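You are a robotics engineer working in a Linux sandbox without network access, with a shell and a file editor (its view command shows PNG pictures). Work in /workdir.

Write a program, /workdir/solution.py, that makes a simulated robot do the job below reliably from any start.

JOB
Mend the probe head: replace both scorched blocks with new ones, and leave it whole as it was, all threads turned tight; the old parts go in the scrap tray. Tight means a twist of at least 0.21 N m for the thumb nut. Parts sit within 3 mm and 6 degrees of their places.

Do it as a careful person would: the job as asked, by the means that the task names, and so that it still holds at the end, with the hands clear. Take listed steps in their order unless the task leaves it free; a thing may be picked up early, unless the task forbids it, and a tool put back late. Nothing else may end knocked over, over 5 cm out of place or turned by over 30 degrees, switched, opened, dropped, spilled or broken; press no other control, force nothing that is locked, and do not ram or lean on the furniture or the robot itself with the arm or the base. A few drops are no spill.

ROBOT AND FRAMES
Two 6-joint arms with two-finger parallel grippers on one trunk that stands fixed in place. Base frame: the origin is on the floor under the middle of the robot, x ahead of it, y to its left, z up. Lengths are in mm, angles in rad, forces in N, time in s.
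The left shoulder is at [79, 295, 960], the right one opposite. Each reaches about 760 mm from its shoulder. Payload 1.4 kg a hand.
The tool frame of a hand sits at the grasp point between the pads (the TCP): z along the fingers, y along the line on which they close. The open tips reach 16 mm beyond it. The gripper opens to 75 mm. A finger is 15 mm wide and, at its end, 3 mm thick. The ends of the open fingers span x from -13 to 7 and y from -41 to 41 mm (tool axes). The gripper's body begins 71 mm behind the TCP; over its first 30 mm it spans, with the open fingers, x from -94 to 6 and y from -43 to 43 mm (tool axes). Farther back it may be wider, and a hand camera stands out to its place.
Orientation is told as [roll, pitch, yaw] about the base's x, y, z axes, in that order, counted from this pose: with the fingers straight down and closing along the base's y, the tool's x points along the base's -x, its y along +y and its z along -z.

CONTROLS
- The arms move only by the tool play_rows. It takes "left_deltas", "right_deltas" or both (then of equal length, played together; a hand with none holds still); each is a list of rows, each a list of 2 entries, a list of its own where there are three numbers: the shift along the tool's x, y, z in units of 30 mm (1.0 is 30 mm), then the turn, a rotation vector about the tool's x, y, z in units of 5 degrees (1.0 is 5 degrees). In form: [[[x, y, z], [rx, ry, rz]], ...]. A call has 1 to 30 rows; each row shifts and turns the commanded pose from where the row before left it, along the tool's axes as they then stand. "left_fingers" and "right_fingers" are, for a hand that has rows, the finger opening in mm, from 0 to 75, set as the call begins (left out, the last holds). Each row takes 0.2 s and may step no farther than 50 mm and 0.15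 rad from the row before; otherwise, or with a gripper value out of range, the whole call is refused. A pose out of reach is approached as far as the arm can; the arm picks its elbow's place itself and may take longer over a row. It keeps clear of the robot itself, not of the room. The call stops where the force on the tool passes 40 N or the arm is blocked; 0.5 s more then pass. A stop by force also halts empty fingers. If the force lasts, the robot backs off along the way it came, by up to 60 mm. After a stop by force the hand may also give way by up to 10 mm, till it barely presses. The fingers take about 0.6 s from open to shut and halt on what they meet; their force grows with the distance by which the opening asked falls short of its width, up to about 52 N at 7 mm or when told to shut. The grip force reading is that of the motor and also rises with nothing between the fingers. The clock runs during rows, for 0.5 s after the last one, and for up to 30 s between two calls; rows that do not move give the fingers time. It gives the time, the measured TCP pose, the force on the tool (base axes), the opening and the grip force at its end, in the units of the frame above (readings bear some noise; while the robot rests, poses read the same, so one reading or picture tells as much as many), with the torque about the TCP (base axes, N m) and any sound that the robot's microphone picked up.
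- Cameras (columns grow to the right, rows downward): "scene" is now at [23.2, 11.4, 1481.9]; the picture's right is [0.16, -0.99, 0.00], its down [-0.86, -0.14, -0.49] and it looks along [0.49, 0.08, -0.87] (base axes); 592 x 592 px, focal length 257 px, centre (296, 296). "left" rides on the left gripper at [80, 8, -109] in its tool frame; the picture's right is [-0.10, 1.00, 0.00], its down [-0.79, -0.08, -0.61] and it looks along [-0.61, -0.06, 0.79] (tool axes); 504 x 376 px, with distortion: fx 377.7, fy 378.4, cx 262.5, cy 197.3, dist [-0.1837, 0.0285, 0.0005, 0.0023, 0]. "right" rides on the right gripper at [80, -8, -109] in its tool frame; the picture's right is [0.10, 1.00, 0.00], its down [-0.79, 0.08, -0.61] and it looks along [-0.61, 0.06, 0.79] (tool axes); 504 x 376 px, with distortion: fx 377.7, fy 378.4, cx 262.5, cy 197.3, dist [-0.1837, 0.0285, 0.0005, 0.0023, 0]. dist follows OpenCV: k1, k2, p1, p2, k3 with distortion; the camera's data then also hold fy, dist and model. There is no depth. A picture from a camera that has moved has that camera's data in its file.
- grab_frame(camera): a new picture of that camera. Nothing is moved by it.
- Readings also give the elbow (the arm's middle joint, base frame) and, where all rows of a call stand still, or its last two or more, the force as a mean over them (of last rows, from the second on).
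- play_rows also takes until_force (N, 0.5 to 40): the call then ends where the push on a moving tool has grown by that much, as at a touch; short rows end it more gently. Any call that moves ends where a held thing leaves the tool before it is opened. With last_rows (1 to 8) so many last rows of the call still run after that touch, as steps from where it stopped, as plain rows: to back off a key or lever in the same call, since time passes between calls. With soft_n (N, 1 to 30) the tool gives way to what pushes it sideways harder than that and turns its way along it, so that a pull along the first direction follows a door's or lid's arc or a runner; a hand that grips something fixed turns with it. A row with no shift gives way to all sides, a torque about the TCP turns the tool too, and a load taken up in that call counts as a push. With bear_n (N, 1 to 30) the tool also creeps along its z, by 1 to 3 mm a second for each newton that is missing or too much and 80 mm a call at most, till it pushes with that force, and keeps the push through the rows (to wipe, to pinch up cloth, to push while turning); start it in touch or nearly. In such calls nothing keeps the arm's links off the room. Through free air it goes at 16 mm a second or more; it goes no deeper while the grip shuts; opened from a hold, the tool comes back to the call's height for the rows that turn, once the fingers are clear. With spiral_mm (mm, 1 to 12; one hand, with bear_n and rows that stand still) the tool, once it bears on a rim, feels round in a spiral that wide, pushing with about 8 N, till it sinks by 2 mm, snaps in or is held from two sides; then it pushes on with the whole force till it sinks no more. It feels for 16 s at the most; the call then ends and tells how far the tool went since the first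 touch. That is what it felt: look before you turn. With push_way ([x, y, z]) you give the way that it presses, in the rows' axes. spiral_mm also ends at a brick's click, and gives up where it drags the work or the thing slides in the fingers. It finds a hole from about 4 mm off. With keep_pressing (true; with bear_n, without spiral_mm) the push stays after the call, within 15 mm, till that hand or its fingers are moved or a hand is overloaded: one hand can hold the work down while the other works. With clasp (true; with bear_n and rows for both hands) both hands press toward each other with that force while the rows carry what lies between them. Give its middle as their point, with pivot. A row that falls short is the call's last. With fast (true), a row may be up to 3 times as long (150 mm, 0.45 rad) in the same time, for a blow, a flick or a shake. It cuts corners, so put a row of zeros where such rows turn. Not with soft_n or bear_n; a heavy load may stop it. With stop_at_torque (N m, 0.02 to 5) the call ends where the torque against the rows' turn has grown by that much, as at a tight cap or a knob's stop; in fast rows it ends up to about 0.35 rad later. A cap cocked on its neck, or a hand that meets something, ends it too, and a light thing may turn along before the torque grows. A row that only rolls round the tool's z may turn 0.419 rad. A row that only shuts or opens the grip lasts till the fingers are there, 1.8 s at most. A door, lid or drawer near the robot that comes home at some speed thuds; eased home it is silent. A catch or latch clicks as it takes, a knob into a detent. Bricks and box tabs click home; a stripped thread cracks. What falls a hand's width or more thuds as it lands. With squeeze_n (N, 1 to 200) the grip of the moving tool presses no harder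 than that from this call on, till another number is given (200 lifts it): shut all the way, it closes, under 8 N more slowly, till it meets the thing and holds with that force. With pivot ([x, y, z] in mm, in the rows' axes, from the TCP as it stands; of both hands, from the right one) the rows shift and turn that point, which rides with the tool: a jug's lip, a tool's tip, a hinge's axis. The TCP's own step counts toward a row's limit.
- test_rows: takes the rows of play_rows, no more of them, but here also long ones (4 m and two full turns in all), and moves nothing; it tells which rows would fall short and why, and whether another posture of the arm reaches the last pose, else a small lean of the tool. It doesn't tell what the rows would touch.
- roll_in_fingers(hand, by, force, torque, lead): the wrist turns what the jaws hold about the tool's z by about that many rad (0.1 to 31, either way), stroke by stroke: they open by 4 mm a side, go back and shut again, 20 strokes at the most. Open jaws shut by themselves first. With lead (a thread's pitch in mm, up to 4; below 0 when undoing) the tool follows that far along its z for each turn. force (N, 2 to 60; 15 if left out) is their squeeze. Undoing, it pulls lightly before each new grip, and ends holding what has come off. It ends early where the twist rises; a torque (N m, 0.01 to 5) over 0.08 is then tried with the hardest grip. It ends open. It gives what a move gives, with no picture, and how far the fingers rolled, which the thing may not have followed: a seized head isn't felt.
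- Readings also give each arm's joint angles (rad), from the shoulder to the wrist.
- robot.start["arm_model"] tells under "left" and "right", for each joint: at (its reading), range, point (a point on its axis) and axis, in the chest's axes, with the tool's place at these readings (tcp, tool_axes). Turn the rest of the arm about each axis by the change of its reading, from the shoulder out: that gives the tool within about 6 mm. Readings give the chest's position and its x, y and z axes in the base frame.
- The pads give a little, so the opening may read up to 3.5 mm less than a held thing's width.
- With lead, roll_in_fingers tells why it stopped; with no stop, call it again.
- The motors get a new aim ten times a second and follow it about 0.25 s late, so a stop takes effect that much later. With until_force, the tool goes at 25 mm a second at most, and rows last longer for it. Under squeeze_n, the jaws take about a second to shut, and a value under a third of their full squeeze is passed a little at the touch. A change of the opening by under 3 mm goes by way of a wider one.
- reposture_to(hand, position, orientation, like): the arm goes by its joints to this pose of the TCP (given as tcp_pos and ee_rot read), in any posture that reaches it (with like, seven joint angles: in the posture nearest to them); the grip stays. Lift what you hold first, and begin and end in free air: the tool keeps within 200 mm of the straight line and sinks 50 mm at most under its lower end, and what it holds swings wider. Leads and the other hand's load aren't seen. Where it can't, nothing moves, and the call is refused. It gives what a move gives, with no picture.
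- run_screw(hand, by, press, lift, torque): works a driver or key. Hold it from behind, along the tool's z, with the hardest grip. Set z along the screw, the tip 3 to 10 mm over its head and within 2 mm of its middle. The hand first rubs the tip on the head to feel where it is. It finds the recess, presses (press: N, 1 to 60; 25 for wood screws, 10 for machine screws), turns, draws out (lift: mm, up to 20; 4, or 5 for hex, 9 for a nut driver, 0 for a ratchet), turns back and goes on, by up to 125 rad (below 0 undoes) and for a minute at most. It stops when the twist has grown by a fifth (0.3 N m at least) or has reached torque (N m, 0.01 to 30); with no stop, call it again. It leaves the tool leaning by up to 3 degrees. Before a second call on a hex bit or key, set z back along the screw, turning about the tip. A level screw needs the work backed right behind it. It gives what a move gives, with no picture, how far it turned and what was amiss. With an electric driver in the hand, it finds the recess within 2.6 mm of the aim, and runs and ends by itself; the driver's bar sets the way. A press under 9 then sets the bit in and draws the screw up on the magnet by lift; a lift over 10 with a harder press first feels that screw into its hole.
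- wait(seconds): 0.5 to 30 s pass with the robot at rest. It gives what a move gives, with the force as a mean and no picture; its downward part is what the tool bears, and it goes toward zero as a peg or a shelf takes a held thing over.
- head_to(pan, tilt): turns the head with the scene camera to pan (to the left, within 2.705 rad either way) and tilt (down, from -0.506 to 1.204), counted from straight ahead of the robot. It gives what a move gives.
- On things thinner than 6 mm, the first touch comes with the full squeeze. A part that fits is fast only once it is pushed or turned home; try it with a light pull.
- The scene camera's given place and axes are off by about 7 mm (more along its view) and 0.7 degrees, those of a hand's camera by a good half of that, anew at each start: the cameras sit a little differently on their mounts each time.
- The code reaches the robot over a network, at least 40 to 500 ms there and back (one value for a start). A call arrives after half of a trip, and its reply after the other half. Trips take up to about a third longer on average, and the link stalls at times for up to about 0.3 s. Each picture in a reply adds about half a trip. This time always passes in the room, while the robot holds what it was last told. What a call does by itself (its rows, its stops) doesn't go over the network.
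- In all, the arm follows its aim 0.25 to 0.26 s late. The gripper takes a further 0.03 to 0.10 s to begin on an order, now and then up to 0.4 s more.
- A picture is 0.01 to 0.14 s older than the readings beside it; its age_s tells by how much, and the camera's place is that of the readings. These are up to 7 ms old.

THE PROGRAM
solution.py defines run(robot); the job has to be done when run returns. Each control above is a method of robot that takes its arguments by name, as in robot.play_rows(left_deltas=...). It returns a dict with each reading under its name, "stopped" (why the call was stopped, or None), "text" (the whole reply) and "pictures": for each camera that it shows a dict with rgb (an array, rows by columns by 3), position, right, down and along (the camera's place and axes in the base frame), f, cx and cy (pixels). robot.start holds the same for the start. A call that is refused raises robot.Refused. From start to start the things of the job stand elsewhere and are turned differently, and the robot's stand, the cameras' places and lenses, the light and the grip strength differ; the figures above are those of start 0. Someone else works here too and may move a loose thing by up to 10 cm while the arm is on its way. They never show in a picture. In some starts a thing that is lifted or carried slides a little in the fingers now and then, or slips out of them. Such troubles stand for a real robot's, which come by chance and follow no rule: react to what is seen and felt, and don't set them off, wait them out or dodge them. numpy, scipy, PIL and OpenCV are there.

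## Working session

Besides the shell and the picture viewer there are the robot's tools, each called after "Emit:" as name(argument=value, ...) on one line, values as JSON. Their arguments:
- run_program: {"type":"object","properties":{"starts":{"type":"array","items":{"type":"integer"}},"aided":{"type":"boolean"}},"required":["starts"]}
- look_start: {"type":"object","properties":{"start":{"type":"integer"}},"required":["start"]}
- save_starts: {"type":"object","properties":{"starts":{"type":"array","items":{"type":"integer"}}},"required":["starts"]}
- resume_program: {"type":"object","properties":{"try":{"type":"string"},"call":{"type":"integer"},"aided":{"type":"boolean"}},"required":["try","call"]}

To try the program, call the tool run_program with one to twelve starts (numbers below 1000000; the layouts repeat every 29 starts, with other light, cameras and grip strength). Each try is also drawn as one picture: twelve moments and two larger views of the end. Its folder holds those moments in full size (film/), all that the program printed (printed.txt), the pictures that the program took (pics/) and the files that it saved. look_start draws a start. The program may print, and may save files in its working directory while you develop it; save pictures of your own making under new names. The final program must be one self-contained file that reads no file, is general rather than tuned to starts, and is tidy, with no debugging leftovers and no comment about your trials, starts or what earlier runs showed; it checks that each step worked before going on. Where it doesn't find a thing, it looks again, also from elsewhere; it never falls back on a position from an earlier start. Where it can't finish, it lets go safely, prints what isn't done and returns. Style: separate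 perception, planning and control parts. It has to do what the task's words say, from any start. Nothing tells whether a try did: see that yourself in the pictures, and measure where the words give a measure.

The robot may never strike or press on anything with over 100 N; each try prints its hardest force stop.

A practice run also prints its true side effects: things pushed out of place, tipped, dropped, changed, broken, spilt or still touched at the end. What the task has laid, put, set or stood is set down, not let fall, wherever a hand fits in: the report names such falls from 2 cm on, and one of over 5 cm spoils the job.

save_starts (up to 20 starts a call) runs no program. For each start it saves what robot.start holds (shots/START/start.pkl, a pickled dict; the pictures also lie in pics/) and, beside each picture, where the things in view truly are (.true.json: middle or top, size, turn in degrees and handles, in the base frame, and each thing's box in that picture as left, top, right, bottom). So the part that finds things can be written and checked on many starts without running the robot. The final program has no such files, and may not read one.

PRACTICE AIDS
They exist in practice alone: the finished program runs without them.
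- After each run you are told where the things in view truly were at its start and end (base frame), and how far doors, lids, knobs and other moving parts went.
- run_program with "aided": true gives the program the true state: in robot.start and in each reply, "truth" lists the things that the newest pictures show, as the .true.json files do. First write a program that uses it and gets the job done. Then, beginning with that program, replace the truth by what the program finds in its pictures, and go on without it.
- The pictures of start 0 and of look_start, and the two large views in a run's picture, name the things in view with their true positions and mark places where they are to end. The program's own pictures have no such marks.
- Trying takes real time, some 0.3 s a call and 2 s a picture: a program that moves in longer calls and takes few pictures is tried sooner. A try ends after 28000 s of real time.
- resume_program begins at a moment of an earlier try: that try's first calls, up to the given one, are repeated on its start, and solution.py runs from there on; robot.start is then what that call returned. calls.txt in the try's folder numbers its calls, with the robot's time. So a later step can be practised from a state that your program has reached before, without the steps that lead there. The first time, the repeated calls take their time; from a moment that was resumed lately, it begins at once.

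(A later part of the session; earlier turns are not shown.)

```bash
cd /workdir; cat src/c_models.py src/d_finding.py
```

```text
# =============================================================================
# Perception, part 2: the shapes of the parts and of the fingers
# The head's frame: x along the row of sockets, y away from its label, z up from the bench.
# Each loose part has its origin in the middle of its underside.
# =============================================================================

BENCH_Z = 720.0
BASE_SIZE, BASE_TOP = (236.0, 100.0), 15.0
PLATE_SIZE, PLATE_SEAT = (224.0, 52.0, 8.0), 33.0
NUT_RADIUS, NUT_HUB, NUT_HEIGHT, NUT_SEAT = 14.66, 5.5, 17.0, 41.0
STUD_X, STUD_TOP = (-94.0, 94.0), 53.0
PITCH, THREAD_TOP = 1.25, 49.3
SOCKET_X = (-57.0, -19.0, 19.0, 57.0)
BLOCK_BODY, BLOCK_FOOT, BLOCK_PINS = (29.6, 23.6, 15.2), (22.0, 14.0, 7.0), (21.0, 9.0)
BLOCK_HEIGHT, BLOCK_SEAT = 38.0, 8.0
TRAY_SIZES, TRAY_FLOOR, TRAY_WALL = {"red": (110.0, 150.0, 30.0), "green": (100.0, 150.0, 16.0)}, 4.0, 5.0
LEAFLET_WIDTH, LEAFLET_FRONT, LEAFLET_TOP, LEAFLET_BACK = 420.0, (-96.0, 0.0), (38.0, 265.0), (96.0, 0.0)
FULL_OPENING = 75.0
PAD = np.array([-1.0, 0.0, 10.5])

# The outlines of the right hand's fingers as its camera sees them, when shut; the left hand is their mirror image.
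FINGER_OUTLINES = (
    (-1, [[-43.6, -1.4, -26.0], [-8.8, 0.3, 14.2], [3.9, -0.1, 18.4], [5.6, -2.5, 17.7], [5.5, -7.6, -10.3],
          [5.5, -22.3, -45.8], [4.1, -24.4, -49.6], [3.5, -24.8, -63.8]],
     [[5.0, -26.0, -100.0], [5.0, 38.0, -100.0], [5.0, 38.0, -59.0], [5.0, -1.0, -59.0]]),
    (1, [[-49.5, 2.2, -32.4], [-7.1, -0.1, 15.2], [5.5, 0.3, 17.5], [4.9, 3.6, 17.8], [6.0, 7.4, -10.2],
         [6.2, 24.9, -52.5], [4.8, 26.3, -57.4]],
     [[-60.0, 27.0, -70.0], [-70.0, 1.0, -60.0]]),
)


def base_shape():
    shape = Shape().prism(rectangle(*BASE_SIZE), 6, BASE_TOP, "beige", "top", corner=4)
    shape.prism(rectangle(236, 115, 0, -7.5), 0, 5.7, "grey", "top", corner=2, step=4)
    return shape.prism(rectangle(280, 24), 0, 3, "grey", "top", corner=1)


def plate_shape():
    shape = Shape().prism(rectangle(*PLATE_SIZE[:2]), 0, PLATE_SIZE[2], "orange", "top bottom", corner=4)
    for x in SOCKET_X:
        shape.prism(rectangle(25.6, 13.6, x), 0, PLATE_SIZE[2], "orange", "top", hole=True, corner=2)
    return shape


def stud_shape():
    shape = Shape().prism(circle(4.0, sides=8), PLATE_SEAT, STUD_TOP, None, "")
    return shape.prism(circle(9.5, sides=8), BASE_TOP, PLATE_SEAT, None, "")


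def socket_shape():
    return Shape().prism(rectangle(22.8, 14.8), BLOCK_SEAT, BASE_TOP, "beige", "top", hole=True, alone=False, corner=1)


def nut_shape():
    shape = Shape().prism(circle(NUT_RADIUS, sides=24), NUT_HUB, NUT_HEIGHT, "brass", "top bottom", alone=False)
    shape.prism(circle(9.0, sides=16), 0, NUT_HUB, "brass", "bottom", alone=False)
    return shape.prism(circle(4.3, sides=12), 0, NUT_HEIGHT, "brass", "top bottom", hole=True, alone=False)


def block_shape(colour):
    low, high = BLOCK_FOOT[2], BLOCK_FOOT[2] + BLOCK_BODY[2]
    shape = Shape().prism(rectangle(*BLOCK_BODY[:2]), low, high, colour, corner=1.5, step=2)
    return shape.box(*BLOCK_FOOT[:2], 0, low).box(*BLOCK_PINS, high, BLOCK_HEIGHT)


def tray_shape(colour):
    length, width, height = TRAY_SIZES[colour]
    shape = Shape().prism(rectangle(length, width), 0, height, colour, "top bottom", corner=8, step=5)
    shape.solids = []
    for way in (-1, 1):
        shape.box(length, TRAY_WALL, 0, height, y=way * (width - TRAY_WALL) / 2)
        shape.box(TRAY_WALL, width, 0, height, x=way * (length - TRAY_WALL) / 2)
    return shape.box(length, width, 0, TRAY_FLOOR)


def leaflet_shape():
    """The standing leaflet: the edges of its face, and a solid round the face and its prop."""
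    low, high, back = (np.r_[0, corner] for corner in (LEAFLET_FRONT, LEAFLET_TOP, LEAFLET_BACK))
    half, rise = np.array([LEAFLET_WIDTH / 2, 0, 0]), unit(high - low)
    face, rear = np.cross([1, 0, 0], rise), np.cross([1, 0, 0], unit(back - high))
    shape = Shape()
    corners = [low - half, low + half, high + half, high - half]
    for start, end in zip(corners, corners[1:] + corners[:1]):
        shape.edge(start, end, [face, np.zeros(3)], [np.cross(face, unit(end - start)), UP], "grey", False, 12)
    normals = np.array([face, rear, UP, [1, 0, 0], [-1, 0, 0], [0, -1, 0]])
    shape.solids = [(normals, np.array([face @ low + 0.2, rear @ back, high[2], half[0], half[0], -low[1]]))]
    return shape


class Form:
    """A kind of loose part: its shape and colour, and the box of its body by which it is gripped.

    Its ends are the rectangles (length, width, height) of what stands out below and above the body, and its falls
    the turns (degrees) after which it lies still too. Over its seat, it is clear of everything at the height hover,
    and begins to enter at the height rim.
    """

    def __init__(self, shape, colour, size, bottom, ends, falls, tip_heights, grip_axes, rim):
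        self.shape, self.colour, self.size = shape, colour, np.array(size)
        self.middle, self.round = UP * (bottom + size[2] / 2), size[0] == size[1]
        self.tip_heights, self.grip_axes, self.rim = tip_heights, grip_axes, rim
        self.corners = np.vstack([ring(*size[:2], bottom + up, 16) for up in (0, size[2])]
                                 + [ring(*end, 12) for end in ends])
        self.rests = [self.resting(turn(np.array(fall) * DEG)) for fall in ((0, 0, 0), *falls)]
        self.hover = max(rim + 12, self.corners[:, 2].max() + 2)

    def resting(self, axes):
        """The pose with these axes that rests on the level z = 0, with the body's middle over the origin."""
        return pose(-(axes @ self.middle) * [1, 1, 0] - UP * (self.corners @ axes[2]).min(), axes)

    def alike(self, one, other):
        """Whether two poses have the body in about the same place, with its top the same way."""
        return (np.linalg.norm(apply(one, self.middle) - apply(other, self.middle)) < 7
                and one[:3, 2] @ other[:3, 2] > math.cos(20 * DEG))


BASE, STUD, SOCKET, LEAFLET = base_shape(), stud_shape(), socket_shape(), leaflet_shape()
TRAYS = {colour: tray_shape(colour) for colour in TRAY_SIZES}
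FORMS = {
    "nut": Form(nut_shape(), "brass", (28.5, 28.5, NUT_HEIGHT - NUT_HUB), NUT_HUB, ends=[(18, 18, 0)],
                falls=[(0, 45, 0), (0, 90, 0), (0, 180, 0)], tip_heights=(0.0, 3.5, 8.0), grip_axes=(1,),
                rim=STUD_TOP - THREAD_TOP),
    "plate": Form(plate_shape(), "orange", PLATE_SIZE, 0, ends=[], falls=[], tip_heights=(1.3, 3.0), grip_axes=(1,),
                  rim=STUD_TOP - PLATE_SEAT),
    **{kind: Form(block_shape(colour), colour, BLOCK_BODY, BLOCK_FOOT[2],
                  ends=[(*BLOCK_FOOT[:2], 0), (*BLOCK_PINS, BLOCK_HEIGHT)],
                  falls=[(55, 0, 0), (0, 61, 0), (90, 0, 0), (0, 90, 0)], tip_heights=(4.0, 7.0), grip_axes=(1, 0),
                  rim=BASE_TOP - BLOCK_SEAT) for kind, colour in (("old", "brown"), ("new", "blue"))},
}


def finger_polygons(side, opening):
    """For each finger, in the tool's frame: the corners of its clear outline and those of its root."""
    mirror = [1, 1 if side == "right" else -1, 1]
    return [[(np.array(corners) + [0, way * opening / 2, 0]) * mirror for corners in parts]
            for way, *parts in FINGER_OUTLINES]


def finger_shape(side, opening):
    shape = Shape()
    for corners, _ in finger_polygons(side, opening):
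        middle = corners.mean(axis=0)
        for start, end in zip(corners, corners[1:]):
            shape.edge(start, end, [[0.6, 0, -0.8], [0, 0, 0]], [unit(middle - (start + end) / 2), UP], "dark", True,
                       2.5)
    return shape


def hide_fingers(picture, side, opening, tool_in_camera):
    mask = np.zeros((picture.height, picture.width), np.uint8)
    for corners, root in finger_polygons(side, opening):
        ring = np.vstack([corners, root, corners[:1]])
        dense = np.concatenate([np.linspace(a, b, 6) for a, b in zip(ring, ring[1:])])
        cv2.fillPoly(mask, [np.rint(picture.project(apply(tool_in_camera, dense))).astype(np.int32)], 1)
    rail = picture.project(apply(tool_in_camera, [[0, 0, -70]]))[0, 1]
    mask[int(rail):] = 1
    picture.hidden = cv2.dilate(mask, np.ones((5, 5), np.uint8)) > 0


def find_tool(picture, side, opening, guess):
    """The tool's pose in the frame of its own camera, from the fingers' outlines."""
    shape = finger_shape(side, opening)
    twists = freedom(np.eye(4), (2.5, 2.5, 5), 0.3 * DEG)
    best = None
    for depth in (0, -8, 8, -15, 15):
        rough = search_shape(picture, shape, shifted(guess, UP * depth), twists)
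        fit = fit_shape(picture, shape, guess, twists, rough)
        best = fit if best is None or fit.support > best.support else best
        if best.support > 0.72:
            break
    return best
# =============================================================================
# Perception, part 3: finding things in a picture whose camera pose is known
# =============================================================================

FLOORS = (0.0, TRAY_FLOOR, PLATE_SIZE[2], BASE_TOP, NUT_SEAT)
TIPPED = 25 * DEG


class View:
    """A picture and the poses of its camera and hand in the base frame. Fixed: the head in it gave those poses."""

    def __init__(self, picture, camera, tool=None, fixed=False):
        self.picture, self.camera, self.tool, self.fixed = picture, camera, tool, fixed

    def pixels(self, points):
        """Where points appear, and whether the picture shows them."""
        local = apply(inverse(self.camera), points)
        pixels = self.picture.project(local)
        return pixels, self.picture.shows(pixels) & (local[..., 2] > 25)

    def on_level(self, pixels, height):
        """The points at this height above the bench that the pixels show."""
        rays = self.picture.rays(pixels) @ self.camera[:3, :3].T
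        return self.camera[:3, 3] + rays * ((BENCH_Z + height - self.camera[2, 3]) / np.minimum(rays[:, 2:], -0.05))

    def match(self, colour, points):
        """How well the picture matches a colour at the points; not a number where it doesn't show them."""
        if not np.size(points):
            return np.full(1, np.nan)
        pixels, shown = self.pixels(np.reshape(points, (-1, 3)))
        values = np.concatenate([sample(self.picture.colour(colour), pixels[first:first + 30000])
                                 for first in range(0, len(pixels), 30000)])
        return np.where(shown, values, np.nan).reshape(np.shape(points)[:-1])

    def share(self, colour, points):
        """The share of the shown points that have the colour, and the share of the points that are shown."""
        values = self.match(colour, points)
        shown = np.isfinite(values)
        return (values[shown] > 0.4).sum() / max(1, shown.sum()), shown.mean()

    def patches(self, colour, heights):
        """The patches of a colour, each laid on the levels at these heights."""
        match = self.picture.colour(colour)
        mask = (match > 0.5) & ~self.picture.hidden
        if colour == "brass":
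            mask &= match > self.picture.colour("orange")
        contours = cv2.findContours(mask.astype(np.uint8), cv2.RETR_EXTERNAL, cv2.CHAIN_APPROX_NONE)[0]
        return [[Patch(self.on_level(contour[:, 0], height)) for height in heights]
                for contour in sorted(contours, key=cv2.contourArea, reverse=True)[:25] if len(contour) >= 8]

    def fit(self, shape, guess, shifts, turns, search=True):
        """Fits a shape near a guess; shifts and turns tell how far off that may be, in the base's axes."""
        to_camera = inverse(self.camera)
        twists = freedom(to_camera @ pose(guess[:3, 3]), shifts, turns)
        return self.fit_within(shape, guess, twists, search)

    def fit_within(self, shape, guess, twists, search=True):
        local = inverse(self.camera) @ guess
        best = fit_shape(self.picture, shape, local, twists)
        if search:
            rough = search_shape(self.picture, shape, local, twists)
            best = best_fit([best, fit_shape(self.picture, shape, local, twists, rough)])
        best.place = self.camera @ best.place
        return best


class Patch:
    """The hull of a patch of colour, with the pose on the bench, the length and the width of its smallest rectangle."""

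    def __init__(self, points):
        self.hull = cv2.convexHull(points[:, :2].astype(np.float32))[:, 0]
        middle, sides, angle = cv2.minAreaRect(self.hull)
        self.place = upright([*middle, BENCH_Z], angle * DEG + (0 if sides[0] > sides[1] else math.pi / 2))
        self.length, self.width = max(sides), min(sides)

    def covers(self, size):
        """Poses of a rectangle of this size that covers the patch and lies along one of its longest sides."""
        corners = cv2.approxPolyDP(self.hull, 5, True)[:, 0]
        yaws = []
        for side in sorted(np.roll(corners, -1, axis=0) - corners, key=np.linalg.norm, reverse=True)[:3]:
            yaw = math.atan2(side[1], side[0])
            if all(abs(wrap(yaw - other, math.pi / 2)) > 8 * DEG for other in yaws):
                yaws += [yaw, yaw + math.pi / 2]
        for yaw in yaws:
            frame = upright([0, 0, BENCH_Z], yaw)
            flat = self.hull @ frame[:2, :2]
            slack = (np.array(size) - np.ptp(flat, axis=0)) / 2
            if slack.min() > -12:
                for ways in {(a * (slack[0] > 5), b * (slack[1] > 5)) for a in (-1, 1) for b in (-1, 1)}:
                    yield frame @ pose([*(flat.max(axis=0) + flat.min(axis=0)) / 2 + slack * ways, 0])


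def on_bench(place):
    return upright([*place[:2, 3], BENCH_Z], yaw_of(place))


def best_fit(fits):
    return max(filter(None, fits), key=lambda fit: fit.support, default=None)


def find_head(view):
    """The head's pose from its guard plate, or None. Its label faces the robot."""
    shape = base_shape().add(plate_shape(), pose(UP * PLATE_SEAT))
    best, best_score = None, 0.3
    for patch, in view.patches("orange", [PLATE_SEAT + 6]):
        if not (170 < patch.length < 270 and 35 < patch.width < 85):
            continue
        guess = patch.place
        if guess[:3, 1] @ guess[:3, 3] < 0:
            guess = guess @ upright([0, 0, 0], math.pi)
        fit = view.fit(shape, guess, (5, 5, 0), (0, 0, 1.5 * DEG))
        score = min(fit.support + 0.2, view.share("bench", apply(fit.place, ring(300, 170)))[0])
        if score > best_score:
            best, best_score = fit.place, score
    return best


def fit_tray(view, colour, guess):
    """Fits a tray near a guess; None if it isn't there."""
    length, width, height = TRAY_SIZES[colour]
    inside = np.vstack([ring(length - 16, width - 16, height / 2), ring(length - 50, width - 50, height / 2)])
    fit = view.fit(TRAYS[colour], guess, (5, 5, 1), (0, 0, 4 * DEG))
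    fit.support = 0.7 * fit.support + 0.3 * view.share(colour, apply(fit.place, inside))[0]
    return fit if fit.support > 0.55 and fit.count > 20 else None


def find_tray(view, colour, near):
    """The best fit of a tray within reach of a point, or None. Part of the tray may be hidden."""
    *size, height = TRAY_SIZES[colour]
    fits = [fit_tray(view, colour, guess) for patch, in view.patches(colour, [height * 0.8])
            if patch.length > 70 and patch.width > 40 and np.linalg.norm(patch.place[:2, 3] - near[:2]) < 450
            for guess in patch.covers(size)]
    return best_fit(fits)


def find_leaflet(view, head):
    """The pose of the leaflet behind the head, or None: pale inside, with the bench along its lower edges."""
    shape = leaflet_shape()
    low = shape.points[:, 2] < 130
    points, inward = shape.points[low][::2], shape.inward[low, 0][::2]
    x, y, yaw = (grid.ravel() for grid in np.meshgrid(np.arange(-360, 361, 12), np.arange(130, 420, 9),
                                                      np.arange(-40, 41, 3) * DEG))
    places = head @ planar(np.column_stack([x, y, 0 * x]), yaw)
    scores = np.zeros(len(places))
    for way in (1, -1):
        probes = rotate(places[:, None, :3, :3], points + way * 9 * inward) + places[:, None, :3, 3]
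        scores -= way * np.nan_to_num(view.match("bench", probes), nan=0.5).mean(axis=1)
    fits = [view.fit(shape, places[index], (8, 8, 4), (0.7 * DEG, 0.7 * DEG, 2 * DEG), search=False)
            for index in np.argsort(-scores)[:12]]
    best = best_fit(fits)
    return on_bench(best.place) if best.support > 0.45 else None


class BenchMap:
    """Where the bench was seen to be bare."""

    CELL = 4.0

    def __init__(self):
        self.corner = np.array([100.0, -800.0])
        x, y = np.meshgrid(np.arange(200), np.arange(400), indexing="ij")
        self.cells = np.dstack([x * self.CELL + self.corner[0], y * self.CELL + self.corner[1], 0 * x + BENCH_Z])
        self.bare = np.zeros(x.shape, bool)
        self.distance = np.zeros(x.shape, np.float32)

    def add(self, view):
        self.bare |= np.nan_to_num(view.match("bench", self.cells)) > 0.3
        smooth = cv2.medianBlur(np.pad(self.bare, 1).astype(np.uint8), 3)
        self.distance = cv2.distanceTransform(smooth, cv2.DIST_L2, 5)[1:-1, 1:-1] * self.CELL

    def room(self, points):
        """How far each point is from anything that isn't bare bench."""
        index = np.rint((np.asarray(points)[..., :2] - self.corner) / self.CELL).astype(int)
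        index = np.clip(index, 0, np.array(self.bare.shape) - 1)
        return self.distance[index[..., 0], index[..., 1]]


def face_points(form, place):
    """Points at which a picture should show a part's own colour: round its top, or inside it if it has tipped."""
    if lean_of(place) > TIPPED:
        return apply(place, form.middle + np.array(list(itertools.product((-0.3, 0, 0.3), repeat=3))) * form.size)
    top = form.middle[2] + form.size[2] / 2
    if form.round:
        return apply(place, np.column_stack([circle(0.35 * form.size[0]), np.full(20, top)]))
    return apply(place, ring(form.size[0] - 5, form.size[1] - 5, top, 5))


def face_share(view, form, place, others):
    """The share of a part's face that has the form's colour, and the share of it that the picture shows."""
    points = face_points(form, place)
    open_points = points[~others.hides(view.camera[:3, 3], points)]
    coloured, shown = view.share(form.colour, open_points)
    return coloured, shown * len(open_points) / len(points)


def fit_resting(view, form, guess, others, shift=4.0, yaw=6 * DEG, height=None):
    """Fits a part that rests near a guess, among other solids; None if it isn't there."""
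    shape = Shape().add(form.shape).add(others, inverse(guess), only_hiding=True)
    fit = view.fit(shape, guess, (shift, shift, height or (1.2 if view.fixed else 3.0)),
                   (0.3 * DEG, 0.3 * DEG, 0 if form.round and abs(guess[2, 2]) > 0.9 else yaw))
    coloured, shown = face_share(view, form, fit.place, others)
    fit.rise = fit.place[2, 3] - guess[2, 3]
    fit.place = poses(fit.place[:3, 3] - UP * fit.rise, spins(UP, difference(fit.place, guess)[5]) @ guess[:3, :3])
    return fit if fit.support > 0.45 and fit.count > 10 and coloured > 0.5 and shown > 0.3 else None


def fit_tipped(view, form, spot, others):
    """The best fit of a part that has tipped over at a spot, or None. A block's pins tell its top from its foot."""
    fits = []
    for rest in form.rests[1:]:
        for yaw in np.arange(0, 360 if rest[2, 2] > -0.9 else 1, 30) * DEG:
            fit = fit_resting(view, form, upright(spot, yaw + math.atan2(spot[1], spot[0])) @ rest, others, yaw=10 * DEG)
            if fit and not form.round:
                pins = ring(*BLOCK_PINS, BLOCK_HEIGHT - 7, 1.5)
                top, foot = (view.share("brass", apply(fit.place, each))[0] for each in (pins, 2 * form.middle - pins))
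                fit.support += 0.3 * (top - foot)
            fits.append(fit)
    return best_fit(fits)


def fit_perched(view, form, guess, others):
    """Fits a flat part that may lie on top of other things, or None."""
    place = view.fit(form.shape, guess, (8, 8, 10), 5 * DEG).place
    flat = place[2, 3] < BENCH_Z + 5 and lean_of(place) < 2.5 * DEG
    return fit_resting(view, form, on_bench(place) if flat else place, others)


def find_resting(view, form, floor_at, others, tipped=False):
    """Every part of this form that the picture shows at rest. floor_at tells the height that a place has."""
    found, (length, width, _) = [], form.size
    for patches in view.patches(form.colour, np.array(FLOORS) + form.middle[2] + 3):
        fits = []
        for floor, patch in zip(FLOORS, patches):
            spot = patch.place[:3, 3] + UP * floor
            if not (0.6 * length < patch.length < 1.25 * length + 35 and 0.45 * width < patch.width < 1.25 * width + 25):
                continue
            if length > 2 * width:
                fits.append(fit_perched(view, form, upright(spot, yaw_of(patch.place)), others))
            elif abs(floor_at(spot) - floor) < 2 and not others.hides(view.camera[:3, 3], spot[None] + form.middle)[0]:
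                fits += [fit_resting(view, form, upright(spot, yaw_of(patch.place) + angle), others, yaw=10 * DEG)
                         for angle in np.arange(0, 1 if form.round else 180, 30) * DEG]
                fallen = fit_tipped(view, form, spot, others) if tipped else None
                if fallen:
                    fallen.support -= 0.04
                    fits.append(fallen)
        fit = best_fit(fits)
        if fit and all(np.linalg.norm(fit.place[:3, 3] - other.place[:3, 3]) > 15 for other in found):
            found.append(fit)
    return found


def fit_held(view, form, hold):
    """Fits a part between the fingers, where it can only slide and swing.

    Gives its pose in the tool's frame (None if it isn't seen), and whether it has clearly slid away from the hold.
    """
    pads = inverse(view.camera) @ view.tool @ pose(PAD)
    near, far = (view.fit_within(form.shape, view.tool @ hold,
                                 freedom(pads, (shift, 0.5, shift), np.array([0.8, swing, 0.8]) * DEG))
                 for shift, swing in ((2.2, 1.0), (5.0, 10.0)))
    slide = np.linalg.norm(apply(far.place, form.middle) - apply(view.tool @ hold, form.middle))
    fit = far if far.support > near.support + 0.08 and slide < 12 else near
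    seen = fit.support > 0.45 and fit.count > 8
    return inverse(view.tool) @ fit.place if seen else None, seen and fit is far


def seat_rise(view, form, seat, others):
    """How far above its seat a block or the plate sits, or None if it isn't there."""
    fit = fit_resting(view, form, seat, others, 1.0, 2 * DEG, 4.0)
    if fit is None:
        return None
    miss = difference(fit.place, seat)
    return fit.rise if np.linalg.norm(miss[:2]) < 2.5 and abs(miss[5]) < 5 * DEG and fit.rise > -3 else None


def nut_rise(view, seat, expected):
    """How far above its seat a nut is on its stud, or None if it isn't there."""
    form = FORMS["nut"]
    fit = view.fit(form.shape, shifted(seat, UP * expected), (0.5, 0.5, 3), 0.2 * DEG)
    there = fit.support > 0.4 and view.share("brass", face_points(form, fit.place))[0] > 0.5
    return max(0.0, fit.place[2, 3] - seat[2, 3]) if there else None


def is_bare(view, points, others):
    """Whether the bench is bare at the points, as far as the view shows them."""
    bare, shown = view.share("bench", points[~others.hides(view.camera[:3, 3], points, -2)])
    return bare >= 0.7 or shown < 0.2


def kind_of_block(view, seat, others):
    """Whether a block in the head is a sound blue one or a scorched one; None if the view doesn't tell."""
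    (blue, shown), (brown, _) = (face_share(view, FORMS[kind], seat, others) for kind in ("new", "old"))
    if shown > 0.5 and max(blue, brown) > 0.4 and min(blue, brown) < 0.25:
        return "new" if blue > brown else "old"
    return None
```

```bash
cd /workdir; cat src/i_looking.py src/j_handling.py
```

```text
# =============================================================================
# Control, part 2: going places and looking
# =============================================================================


class Looker:
    """The two arms and the head camera, with what they have found out about the bench."""

    def __init__(self, robot):
        self.link = Link(robot)
        self.arms = {side: Arm(self.link, side) for side in ("left", "right")}
        self.models = [arm.model for arm in self.arms.values()]
        self.scene = None

    def draw_in(self, arm, swing=PARK_SWING):
        """Parks an arm before anything is known: straight back toward its shoulder, then round."""
        outward = arm.where()[:2, 3] - arm.model.linkage.shoulder[:2]
        now = math.atan2(outward[1], outward[0]) * math.copysign(1, arm.model.linkage.shoulder[1])
        back, parked = park_pose(arm.model, now), park_pose(arm.model, swing)
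        way = np.concatenate([sweep(arm.model, arm.where(), back), sweep(arm.model, back, parked)])
        self.check(arm, arm.follow(way))
        arm.parked = swing == PARK_SWING

    def park(self, arm):
        if not arm.parked:
            self.go(arm, park_pose(arm.model))
            arm.parked = True

    def travel(self, arm, goal, fingers=None):
        for other in self.arms.values():
            if other is not arm:
                self.park(other)
        self.go(arm, goal, fingers)

    def go(self, arm, goal, fingers=None):
        space = Space(arm.model, self.scene, max(arm.opening(), fingers or 0), arm.load, arm.hold)
        way = space.route(arm.where(), goal)
        if way is None:
            way = space.route_by(arm.where(), park_pose(arm.model), goal)
        if way is None:
            raise NoWay(f"there is no free way for the {arm.side} hand")
        self.check(arm, arm.follow(way, step=26 if arm.load else 36, fingers=fingers))

    def check(self, arm, stop=None):
        """Raises trouble if the load is gone or the last move was stopped."""
        if arm.load and not arm.holds():
            raise Trouble(f"the {arm.unload('lost').name} slipped out of the fingers")
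        if stop:
            raise Trouble(f"the {arm.side} hand was stopped: {stop}")

    def overview(self, pan, tilt=1.0):
        """A view of the head camera, with the robot's own mount masked."""
        self.link.call("head_to", pan=float(pan), tilt=float(tilt))
        picture = self.link.picture("scene")
        view = View(picture, picture.given_pose)
        mask = np.zeros(picture.hidden.shape, np.uint8)
        cv2.fillPoly(mask, [view.pixels(ring(170, 830, 897) + [80, 0, 0])[0].astype(np.int32)], 1)
        picture.hidden = mask > 0
        return view

    def survey(self):
        """Finds the head, the trays, the leaflet and the bare bench, with the arms in two places if need be."""
        unread = []
        for swing, pan in ((PARK_SWING, 0.0), (-45 * DEG, 0.0), (-45 * DEG, -0.7), (-45 * DEG, 0.7),
                           (PARK_SWING, -0.7), (PARK_SWING, 0.7)):
            for arm in self.arms.values():
                self.draw_in(arm, swing)
            unread.append(self.overview(pan))
            head = None if self.scene else find_head(unread[-1])
            if head is not None:
                self.scene = Scene(head)
            while self.scene and unread:
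                self.read_overview(unread.pop())
            if self.scene and len(self.scene.trays) == 2 and self.scene.leaflet is not None:
                break
        for arm in self.arms.values():
            if not arm.parked:
                self.draw_in(arm)
        if self.scene is None:
            raise Trouble("the probe head is not to be seen")

    def read_overview(self, view):
        scene = self.scene
        scene.bench.add(view)
        for colour in sorted(TRAYS.keys() - scene.trays.keys()):
            fit = find_tray(view, colour, scene.head[:3, 3])
            if fit:
                scene.trays[colour] = on_bench(fit.place)
        if scene.leaflet is None:
            scene.leaflet = find_leaflet(view, scene.head)

    def look(self, arm, without=None):
        """A view of the camera of a hand in free air. Where it shows the head, the hand learns its true pose by it."""
        picture, scene = arm.picture(), self.scene
        self.check(arm)
        shape = scene.landmark(without)
        if arm.load:
            shape.add(arm.load.form.shape, inverse(scene.head) @ arm.load_place(), only_hiding=True)
        hint = None if arm.calibrated else find_head(View(picture, arm.camera()))
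        found = arm.locate(picture, shape, scene.head, hint)
        arm.anchor()
        if found:
            arm.learn(*found)
        tool = found[0] if found else arm.where()
        return View(picture, tool @ inverse(arm.tool_in_camera), tool, bool(found))

    def effort(self, side, tools):
        """A small cost for the way that a hand has to go."""
        arm = self.arms[side]
        joints = arm.model.linkage.solve(tools)[0]
        return 0.25 * np.abs(joints - arm.joints()).max(axis=-1) + 0.3 * arm.parked

    def view_pose(self, models, point, distance, unlike):
        """The best arm and pose from which to see a point, turned away from some earlier poses."""
        choices = []
        for model in models:
            tools, costs = viewpoints(model, self.scene, point, distance)
            for other in unlike:
                costs = costs + np.maximum(1.6 - np.linalg.norm(tools[:, :3, :3] - other[:3, :3], axis=(1, 2)), 0) * 2
            costs = costs + self.effort(model.side, tools)
            choices.append((costs.min(), model.side, tools[costs.argmin()]))
        cost, side, tool = min(choices, key=lambda choice: choice[0])
        if not np.isfinite(cost):
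            raise NoWay("no hand can get a view of that place")
        return self.arms[side], tool

    def calibrate(self, arm):
        """Lets a hand find itself by two pictures of the head, before it first goes near anything."""
        seen, fixes = [], 0
        while not arm.calibrated:
            if len(seen) == 5:
                raise Trouble(f"the {arm.side} camera does not find the head")
            point = self.scene.head[:3, 3] + UP * 30
            seen.append(self.view_pose([arm.model], point, 230 if fixes else 290, seen)[1])
            self.travel(arm, seen[-1], FULL_OPENING)
            fixes += self.look(arm).fixed
            arm.calibrated = fixes == 2

    def views_of(self, point, distance, count=3, without=None):
        """Goes and looks at a point from one side after another. Gives each view with its arm."""
        seen = []
        for _ in range(count):
            try:
                arm = self.view_pose(self.models, point, distance, seen)[0]
                self.calibrate(arm)
                seen.append(self.view_pose([arm.model], point, distance, seen)[1])
                self.travel(arm, seen[-1], FULL_OPENING)
            except NoWay:
                continue
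            yield arm, self.look(arm, without)

    def views_round(self, point, without=None, radius=120):
        """Views of a point, and then of the places round it."""
        middle = np.r_[point[:2], BENCH_Z + 15]
        yield from self.views_of(middle, 260, 2, without)
        for offset in circle(radius, sides=6):
            yield from self.views_of(middle + np.r_[offset, 0], 280, 1, without)

    def see_tray(self, colour, view):
        """Renews a tray's pose from a view. Tells whether the view shows it."""
        place = self.scene.trays.get(colour)
        fit = None if place is None else fit_tray(view, colour, place)
        if fit is None or fit.support < 0.75:
            moved = find_tray(view, colour, self.scene.head[:3, 3])
            fit = moved if fit is None or (moved and moved.support > fit.support + 0.1) else fit
        if fit:
            self.scene.move_tray(colour, fit.place)
        return bool(fit)

    def search_tray(self, colour):
        """Looks for a tray round the place where it last was, or else round the head."""
        scene = self.scene
        views = self.views_round(scene.trays.get(colour, scene.head)[:3, 3], None, 120 if colour in scene.trays else 240)
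        if not any(self.see_tray(colour, view) for _, view in views):
            raise Trouble(f"the {colour} tray is not to be found")

    def unknown_parts(self, kind, view, without=None, tipped=False):
        """Fits of the parts of a kind that a view shows, apart from those known to be there."""
        scene = self.scene
        known = [part.place[:2, 3] for part in scene.those(kind, "fitted", "loose", "scrapped") if part is not without]
        return [fit for fit in find_resting(view, FORMS[kind], scene.floor_at, scene.obstacles(without), tipped)
                if all(np.linalg.norm(fit.place[:2, 3] - point) > 15 for point in known)]

    def stray(self, part, view):
        """The fit of a part like this one that a view shows in any pose, nearest to its last place; or None."""
        return min(self.unknown_parts(part.kind, view, part, tipped=True), default=None,
                   key=lambda fit: np.linalg.norm(fit.place[:2, 3] - part.place[:2, 3]))

    def see_part(self, arm, part, view):
        """Renews the pose of a loose part, also if it has been moved. Tells whether it is seen."""
        scene = self.scene
        if scene.tray_at(part.place[:3, 3]):
            self.see_tray(scene.tray_at(part.place[:3, 3]), view)
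        fit = fit_resting(view, part.form, part.place, scene.obstacles(part)) or self.stray(part, view)
        if fit:
            scene.lay(part, fit.place)
            arm.learn_height(float(np.clip(-fit.rise, -6, 6)))
        return bool(fit)

    def rise_over(self, seat, part, view):
        """How far above a seat a view shows a part, or None if it isn't there."""
        if not view.fixed:
            return None
        if part.kind == "nut":
            return nut_rise(view, seat, THREAD_TOP - NUT_SEAT)
        return seat_rise(view, part.form, seat, self.scene.obstacles(part))

    def sighting(self, part, view):
        """The pose in which a view shows a lost part, or None."""
        for colour in TRAYS:
            self.see_tray(colour, view)
        for seat in self.scene.open_seats(part):
            rise = self.rise_over(seat, part, view)
            if rise is not None:
                return shifted(seat, UP * max(rise, 0))
        fit = self.stray(part, view) or fit_resting(view, part.form, self.scene.standing(part.place),
                                                    self.scene.obstacles(part))
        return fit and fit.place

    def search(self, part):
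        """Looks for a part round the place where it last was, until two views agree on how it lies."""
        for _, view in self.views_round(part.place[:3, 3]):
            sightings = [self.sighting(part, view)]
            if sightings[0] is None:
                continue
            for _, closer in self.views_of(apply(sightings[0], part.form.middle), 190):
                place = self.sighting(part, closer)
                if place is None:
                    continue
                if any(part.form.alike(place, earlier) for earlier in sightings):
                    return self.scene.found(part, place)
                sightings.append(place)
        raise Trouble(f"the {part.name} is not to be found")
# =============================================================================
# Control, part 3: handling the parts
# Targets are given as functions that tell poses and their costs, since each look may change them.
# =============================================================================

FITTING_TILTS = TILTS[np.abs(TILTS) < 30 * DEG]
LIGHT_TOUCH, SETTING_PUSH, SEATING_PUSH, STUCK_PULL = 3.5, 6.5, 10.0, 14.0


class Handler(Looker):
    """Picks parts up, puts them down, and fits them to the head."""

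    def pick(self, part, targets, models=None, **limits):
        """Takes a part with a grip that suits one of the targets. Gives the arm, or None if there is no such grip."""
        looked = []

        def is_in_view(grip):
            return bool(looked) and looked[-1].side == grip.side and near_each_other(looked[-1].tool, grip.tool)

        def effort(grip):
            return self.effort(grip.side, grip.tool) + (0 if is_in_view(grip) else 0.8 * len(looked))

        for _ in range(7):
            grip = best_hop(models or self.models, self.scene, part, targets(), effort, **limits)
            if grip is None:
                return None
            arm = self.arms[grip.side]
            if not arm.calibrated:
                self.calibrate(arm)
            elif is_in_view(grip):
                self.take(arm, part, grip)
                return arm
            else:
                self.travel(arm, standoff(grip.tool, 36), grip.opening)
                self.make_sure_of(arm, part)
                looked.append(grip)
        raise Trouble(f"no grip on the {part.name} could be settled on")

    def make_sure_of(self, arm, part):
        view = self.look(arm, part)
        if part.state == "fitted":
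            if not view.fixed:
                raise Trouble("the camera does not find the head under the hand")
        elif not self.see_part(arm, part, view):
            part.state = "lost"
            raise Trouble(f"the {part.name} is no longer where it was")

    def take(self, arm, part, grip):
        """From just above a part: goes down round it, grips it and lifts it clear."""
        depth = apply(part.place, part.form.corners)[:, 2].max() - apply(grip.tool, TIP_CORNERS)[:, 2].min()
        above = shifted(grip.tool, UP * (depth + 2))
        self.check(arm, arm.move(above, fingers=grip.opening))
        arm.settle(above, 1.4, 3.0, 1.0 * DEG)
        stop = arm.nudge(UP * (grip.tool[2, 3] - arm.height() - 0.5), 9, until_force=14)
        if stop or arm.height() > grip.tool[2, 3] + 4:
            raise Trouble(f"the fingers met something on their way down to the {part.name}")
        arm.settle(grip.tool, 1.8, 0.9, 1.3 * DEG)
        arm.set_fingers(0)
        if not grip.width - 4.5 < arm.opening() < grip.width + (12 if grip.stretched else 2.5):
            found = arm.opening()
            arm.set_fingers(grip.opening)
            raise Trouble(f"the fingers closed to {found:.0f} mm, which is not the {part.name}")
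        height = 24 if part.state == "fitted" else 18
        part.place = grip.tool @ grip.hold
        arm.load_up(part, grip.width)
        self.check(arm, arm.nudge(UP * height, 8))
        if arm.push() < -STUCK_PULL:
            raise Trouble(f"the {part.name} does not come up")

    def fetch(self, part, targets, models=None, tilts=FITTING_TILTS):
        """Takes a part with a grip that suits one of the targets, by way of the bench if need be."""
        for _ in range(3):
            arm = self.pick(part, targets, models, straight_only=True, tilts=tilts)
            if arm:
                return arm
            spots = partial(relay_spots, models or self.models, self.scene, part, targets(), tilts)
            arm = self.pick(part, spots)
            if arm is None:
                break
            self.set_aside(arm, spots)
        raise Trouble(f"no hand can take the {part.name} to its place")

    def look_with_load(self, arm):
        """A view that also renews how the held part sits in the fingers."""
        view = self.look(arm)
        hold, slid = fit_held(view, arm.load.form, arm.grasp)
        if hold is not None:
            arm.hold, arm.grasp = hold, hold if slid else arm.grasp
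        return view

    def target_for(self, arm, places, costs):
        """The best of the poses for a hand's load, or None."""
        return best_target(arm.model, self.scene, arm.load, arm.grasp, arm.width, (places, costs), leeway=True)[0]

    def sink(self, arm, force, drop=0.0, beyond=16.0):
        """Lowers the hand by most of a drop, and on in short steps until it presses with a force."""
        lowest = arm.height() - drop - beyond
        if drop > 4.5:
            arm.nudge(UP * (3 - drop), 8, until_force=14)
        for _ in range(round(beyond)):
            self.check(arm)
            if arm.push() >= force or arm.height() < lowest or arm.nudge(-UP * (2.0 if arm.push() < 3 else 1.3)):
                break
        self.check(arm)

    def let_go(self, arm, state, place):
        """Eases off what the hand presses on, opens the fingers and rises."""
        arm.unload(state, place)
        arm.nudge(UP * np.clip(arm.push() / 4, 0.5, 3))
        arm.set_fingers(arm.opening() + 9)
        self.check(arm, arm.nudge(UP * 30, 12))

    def put_down(self, arm, targets, hover, confirm):
        """Sets the held part down on the best of the targets. From a look at it, confirm gives its pose or None."""
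        part, barred = arm.load, []
        for _ in range(8):
            places, costs = targets()
            fresh = np.ones(len(places), bool)
            for other in barred:
                fresh &= np.linalg.norm(places[:, :3, 3] - other[:3, 3], axis=1) > 20
            place = self.target_for(arm, places[fresh], costs[fresh])
            if place is None:
                break
            try:
                self.travel(arm, shifted(place, UP * hover) @ inverse(arm.hold))
            except NoWay:
                barred.append(place)
                continue
            place = confirm(self.look_with_load(arm), place)
            if place is not None:
                tool = place @ inverse(arm.hold)
                self.check(arm, arm.move(shifted(tool, UP * 7), 12))
                self.sink(arm, SETTING_PUSH, arm.height() - tool[2, 3])
                if arm.height() > tool[2, 3] + 10:
                    barred.append(place)
                    self.check(arm, arm.nudge(UP * hover, 8))
                    continue
                return self.let_go(arm, "loose", shifted(place, difference(arm.load_place(), place)[:3] * [1, 1, 0]))
        raise Trouble(f"there is no place to set the {part.name} down")

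    def set_aside(self, arm, spots=None):
        """Sets the held part down on the bare bench."""
        form, scene = arm.load.form, self.scene

        def confirm(view, place):
            others = Shape().add(form.shape, arm.load_place()).add(scene.obstacles())
            if is_bare(view, apply(on_bench(place), ring(*form.size[:2] + 10, 0, 6)), others):
                return place
            scene.kept_free.add(Shape().box(10, 10, 0, 10), on_bench(place))
            return None

        self.put_down(arm, spots or partial(aside_spots, self.models, scene, arm.load), 18, confirm)

    def move_aside(self, part):
        """Takes a part from where it lies to the bare bench."""
        arm = self.pick(part, partial(aside_spots, self.models, self.scene, part))
        if arm is None:
            raise Trouble(f"no hand can take the {part.name}")
        self.set_aside(arm)

    def scrap(self, block):
        """Sets an old block down in the scrap tray."""
        scene, spots = self.scene, partial(scrap_spots, self.models, self.scene, block)

        def confirm(view, place):
            before = scene.trays["red"]
            if not self.see_tray("red", view):
                self.set_aside(arm)
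                self.search_tray("red")
                raise Trouble("the scrap tray was no longer where it had been")
            moved = scene.trays["red"] @ inverse(before) @ place
            return self.target_for(arm, moved[None], np.zeros(1)) if near_each_other(moved, place, 12) else None

        arm = self.fetch(block, spots, tilts=TILTS)
        self.put_down(arm, spots, TRAY_SIZES["red"][2] + 6, confirm)
        self.make_sure_of(arm, block)

    def align(self, arm, seat):
        """Holds the part just short of entering its seat, by what the camera shows of the part and of the head."""
        form = arm.load.form
        self.travel(arm, shifted(seat, UP * form.hover) @ inverse(arm.hold))
        for _ in range(2):
            if not self.look_with_load(arm).fixed:
                raise Trouble("the camera does not find the head under the hand")
            tool = shifted(seat, UP * (form.rim + 4)) @ inverse(arm.hold)
            drop = arm.height() - tool[2, 3]
            if drop > 6:
                arm.settle(shifted(tool, UP * drop), 1.5, 4.0, 1.0 * DEG)
                self.check(arm, arm.nudge(UP * (tool[2, 3] - arm.height()), 10))
            arm.settle(tool, 0.7, 2.5, 0.5 * DEG)

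    def circle_round(self, arm, radius=4.0):
        """Leads the command out and back along a spiral, swinging a part that isn't round to and fro."""
        shares = np.linspace(0, 1, 25)[1:]
        angles, sizes = 6 * math.pi * shares, np.minimum(0.4 + 0.75 * shares, 4.2 * (1 - shares))
        changes = np.zeros((len(shares), 6))
        changes[:, 0], changes[:, 1] = radius * sizes * np.cos(angles), radius * sizes * np.sin(angles)
        changes[:, 5] = (0 if arm.load.form.round else 1.2 * DEG) * sizes * np.sin(1.7 * angles)
        self.check(arm, arm.play(corrected(np.tile(arm.command, (len(changes), 1, 1)), changes)))

    def feel_in(self, arm, seat):
        """Lowers the aligned part onto its seat. Where it catches, it is tried again a little to each side."""
        form = arm.load.form
        force = SETTING_PUSH if form.round else SEATING_PUSH

        def rise():
            """How far the part is above its seat, allowing for the hand's give."""
            return arm.load_place()[2, 3] - seat[2, 3] + 0.06 * max(arm.push(), 0)

        self.sink(arm, force, rise() - form.rim, form.rim + 10)
        for offset in np.vstack([[0, 0], circle(1.7, sides=5)[[0, 2, 4, 1, 3]]]):
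            if rise() < min(3.0, 0.55 * form.rim):
                return True
            self.check(arm, arm.nudge(UP * (2 + arm.push() / 3.5)))
            if rise() > form.rim - 1:
                aside = (seat - arm.load_place())[:2, 3] + offset
                arm.settle(shifted(arm.where(), np.r_[aside, 0]), 0.6, 4.0, 1.0 * DEG)
            self.sink(arm, LIGHT_TOUCH, beyond=form.rim + 10)
            if rise() > min(3.0, 0.55 * form.rim):
                self.circle_round(arm)
            self.sink(arm, force, beyond=form.rim + 10)
        return rise() < min(3.0, 0.55 * form.rim)

    def lift_off(self, arm, seat):
        self.check(arm, arm.nudge(UP * (seat[2, 3] + arm.load.form.hover - arm.load_place()[2, 3] - arm.lag()[2]), 8))

    def fit(self, part, seats):
        """Puts a block or the plate on one of the seats."""
        targets = np.array(seats), np.zeros(len(seats))
        arm = self.fetch(part, lambda: targets)
        for _ in range(4):
            seat = self.target_for(arm, *targets)
            if seat is None:
                raise Trouble(f"the {part.name} sits too far askew in the fingers")
            self.align(arm, seat)
            if self.feel_in(arm, seat):
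                part.seat = seat
                self.let_go(arm, "fitted", seat)
                return self.check_seat(arm, part)
            self.lift_off(arm, seat)
        raise Trouble(f"the {part.name} does not go in")

    def check_seat(self, arm, part):
        """Looks at a part that has just been fitted, from elsewhere too if it doesn't seem to be in its seat."""
        further = (view for _, view in self.views_of(part.seat[:3, 3], 200, 2, part))
        rises = (self.rise_over(part.seat, part, view) for view in itertools.chain([self.look(arm, part)], further))
        part.secure = any(rise is not None and rise < 2.0 for rise in rises)
        if not part.secure:
            part.state = "lost"
            raise Trouble(f"the {part.name} is not in its seat")

    def come_clear(self, arm):
        """After trouble: lets go of what isn't a load, or of a load that is stuck, and rises."""
        if arm.load and not arm.holds():
            arm.unload("lost")
        if not arm.load and arm.opening() > 5 and arm.reading("grasp_force") > 10:
            arm.set_fingers(arm.opening() + 10)
        if Space(arm.model, self.scene, arm.opening(), arm.load, arm.hold).gaps(arm.where()[None], True)[0] < 15:
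            start = arm.height()
            stop = arm.nudge(UP * (25 - arm.lag()[2]), 8, until_force=25)
            if arm.load and ("force" in (stop or "") or arm.push() < -STUCK_PULL):
                self.sink(arm, LIGHT_TOUCH, arm.height() - start)
                self.let_go(arm, "lost", None)
```

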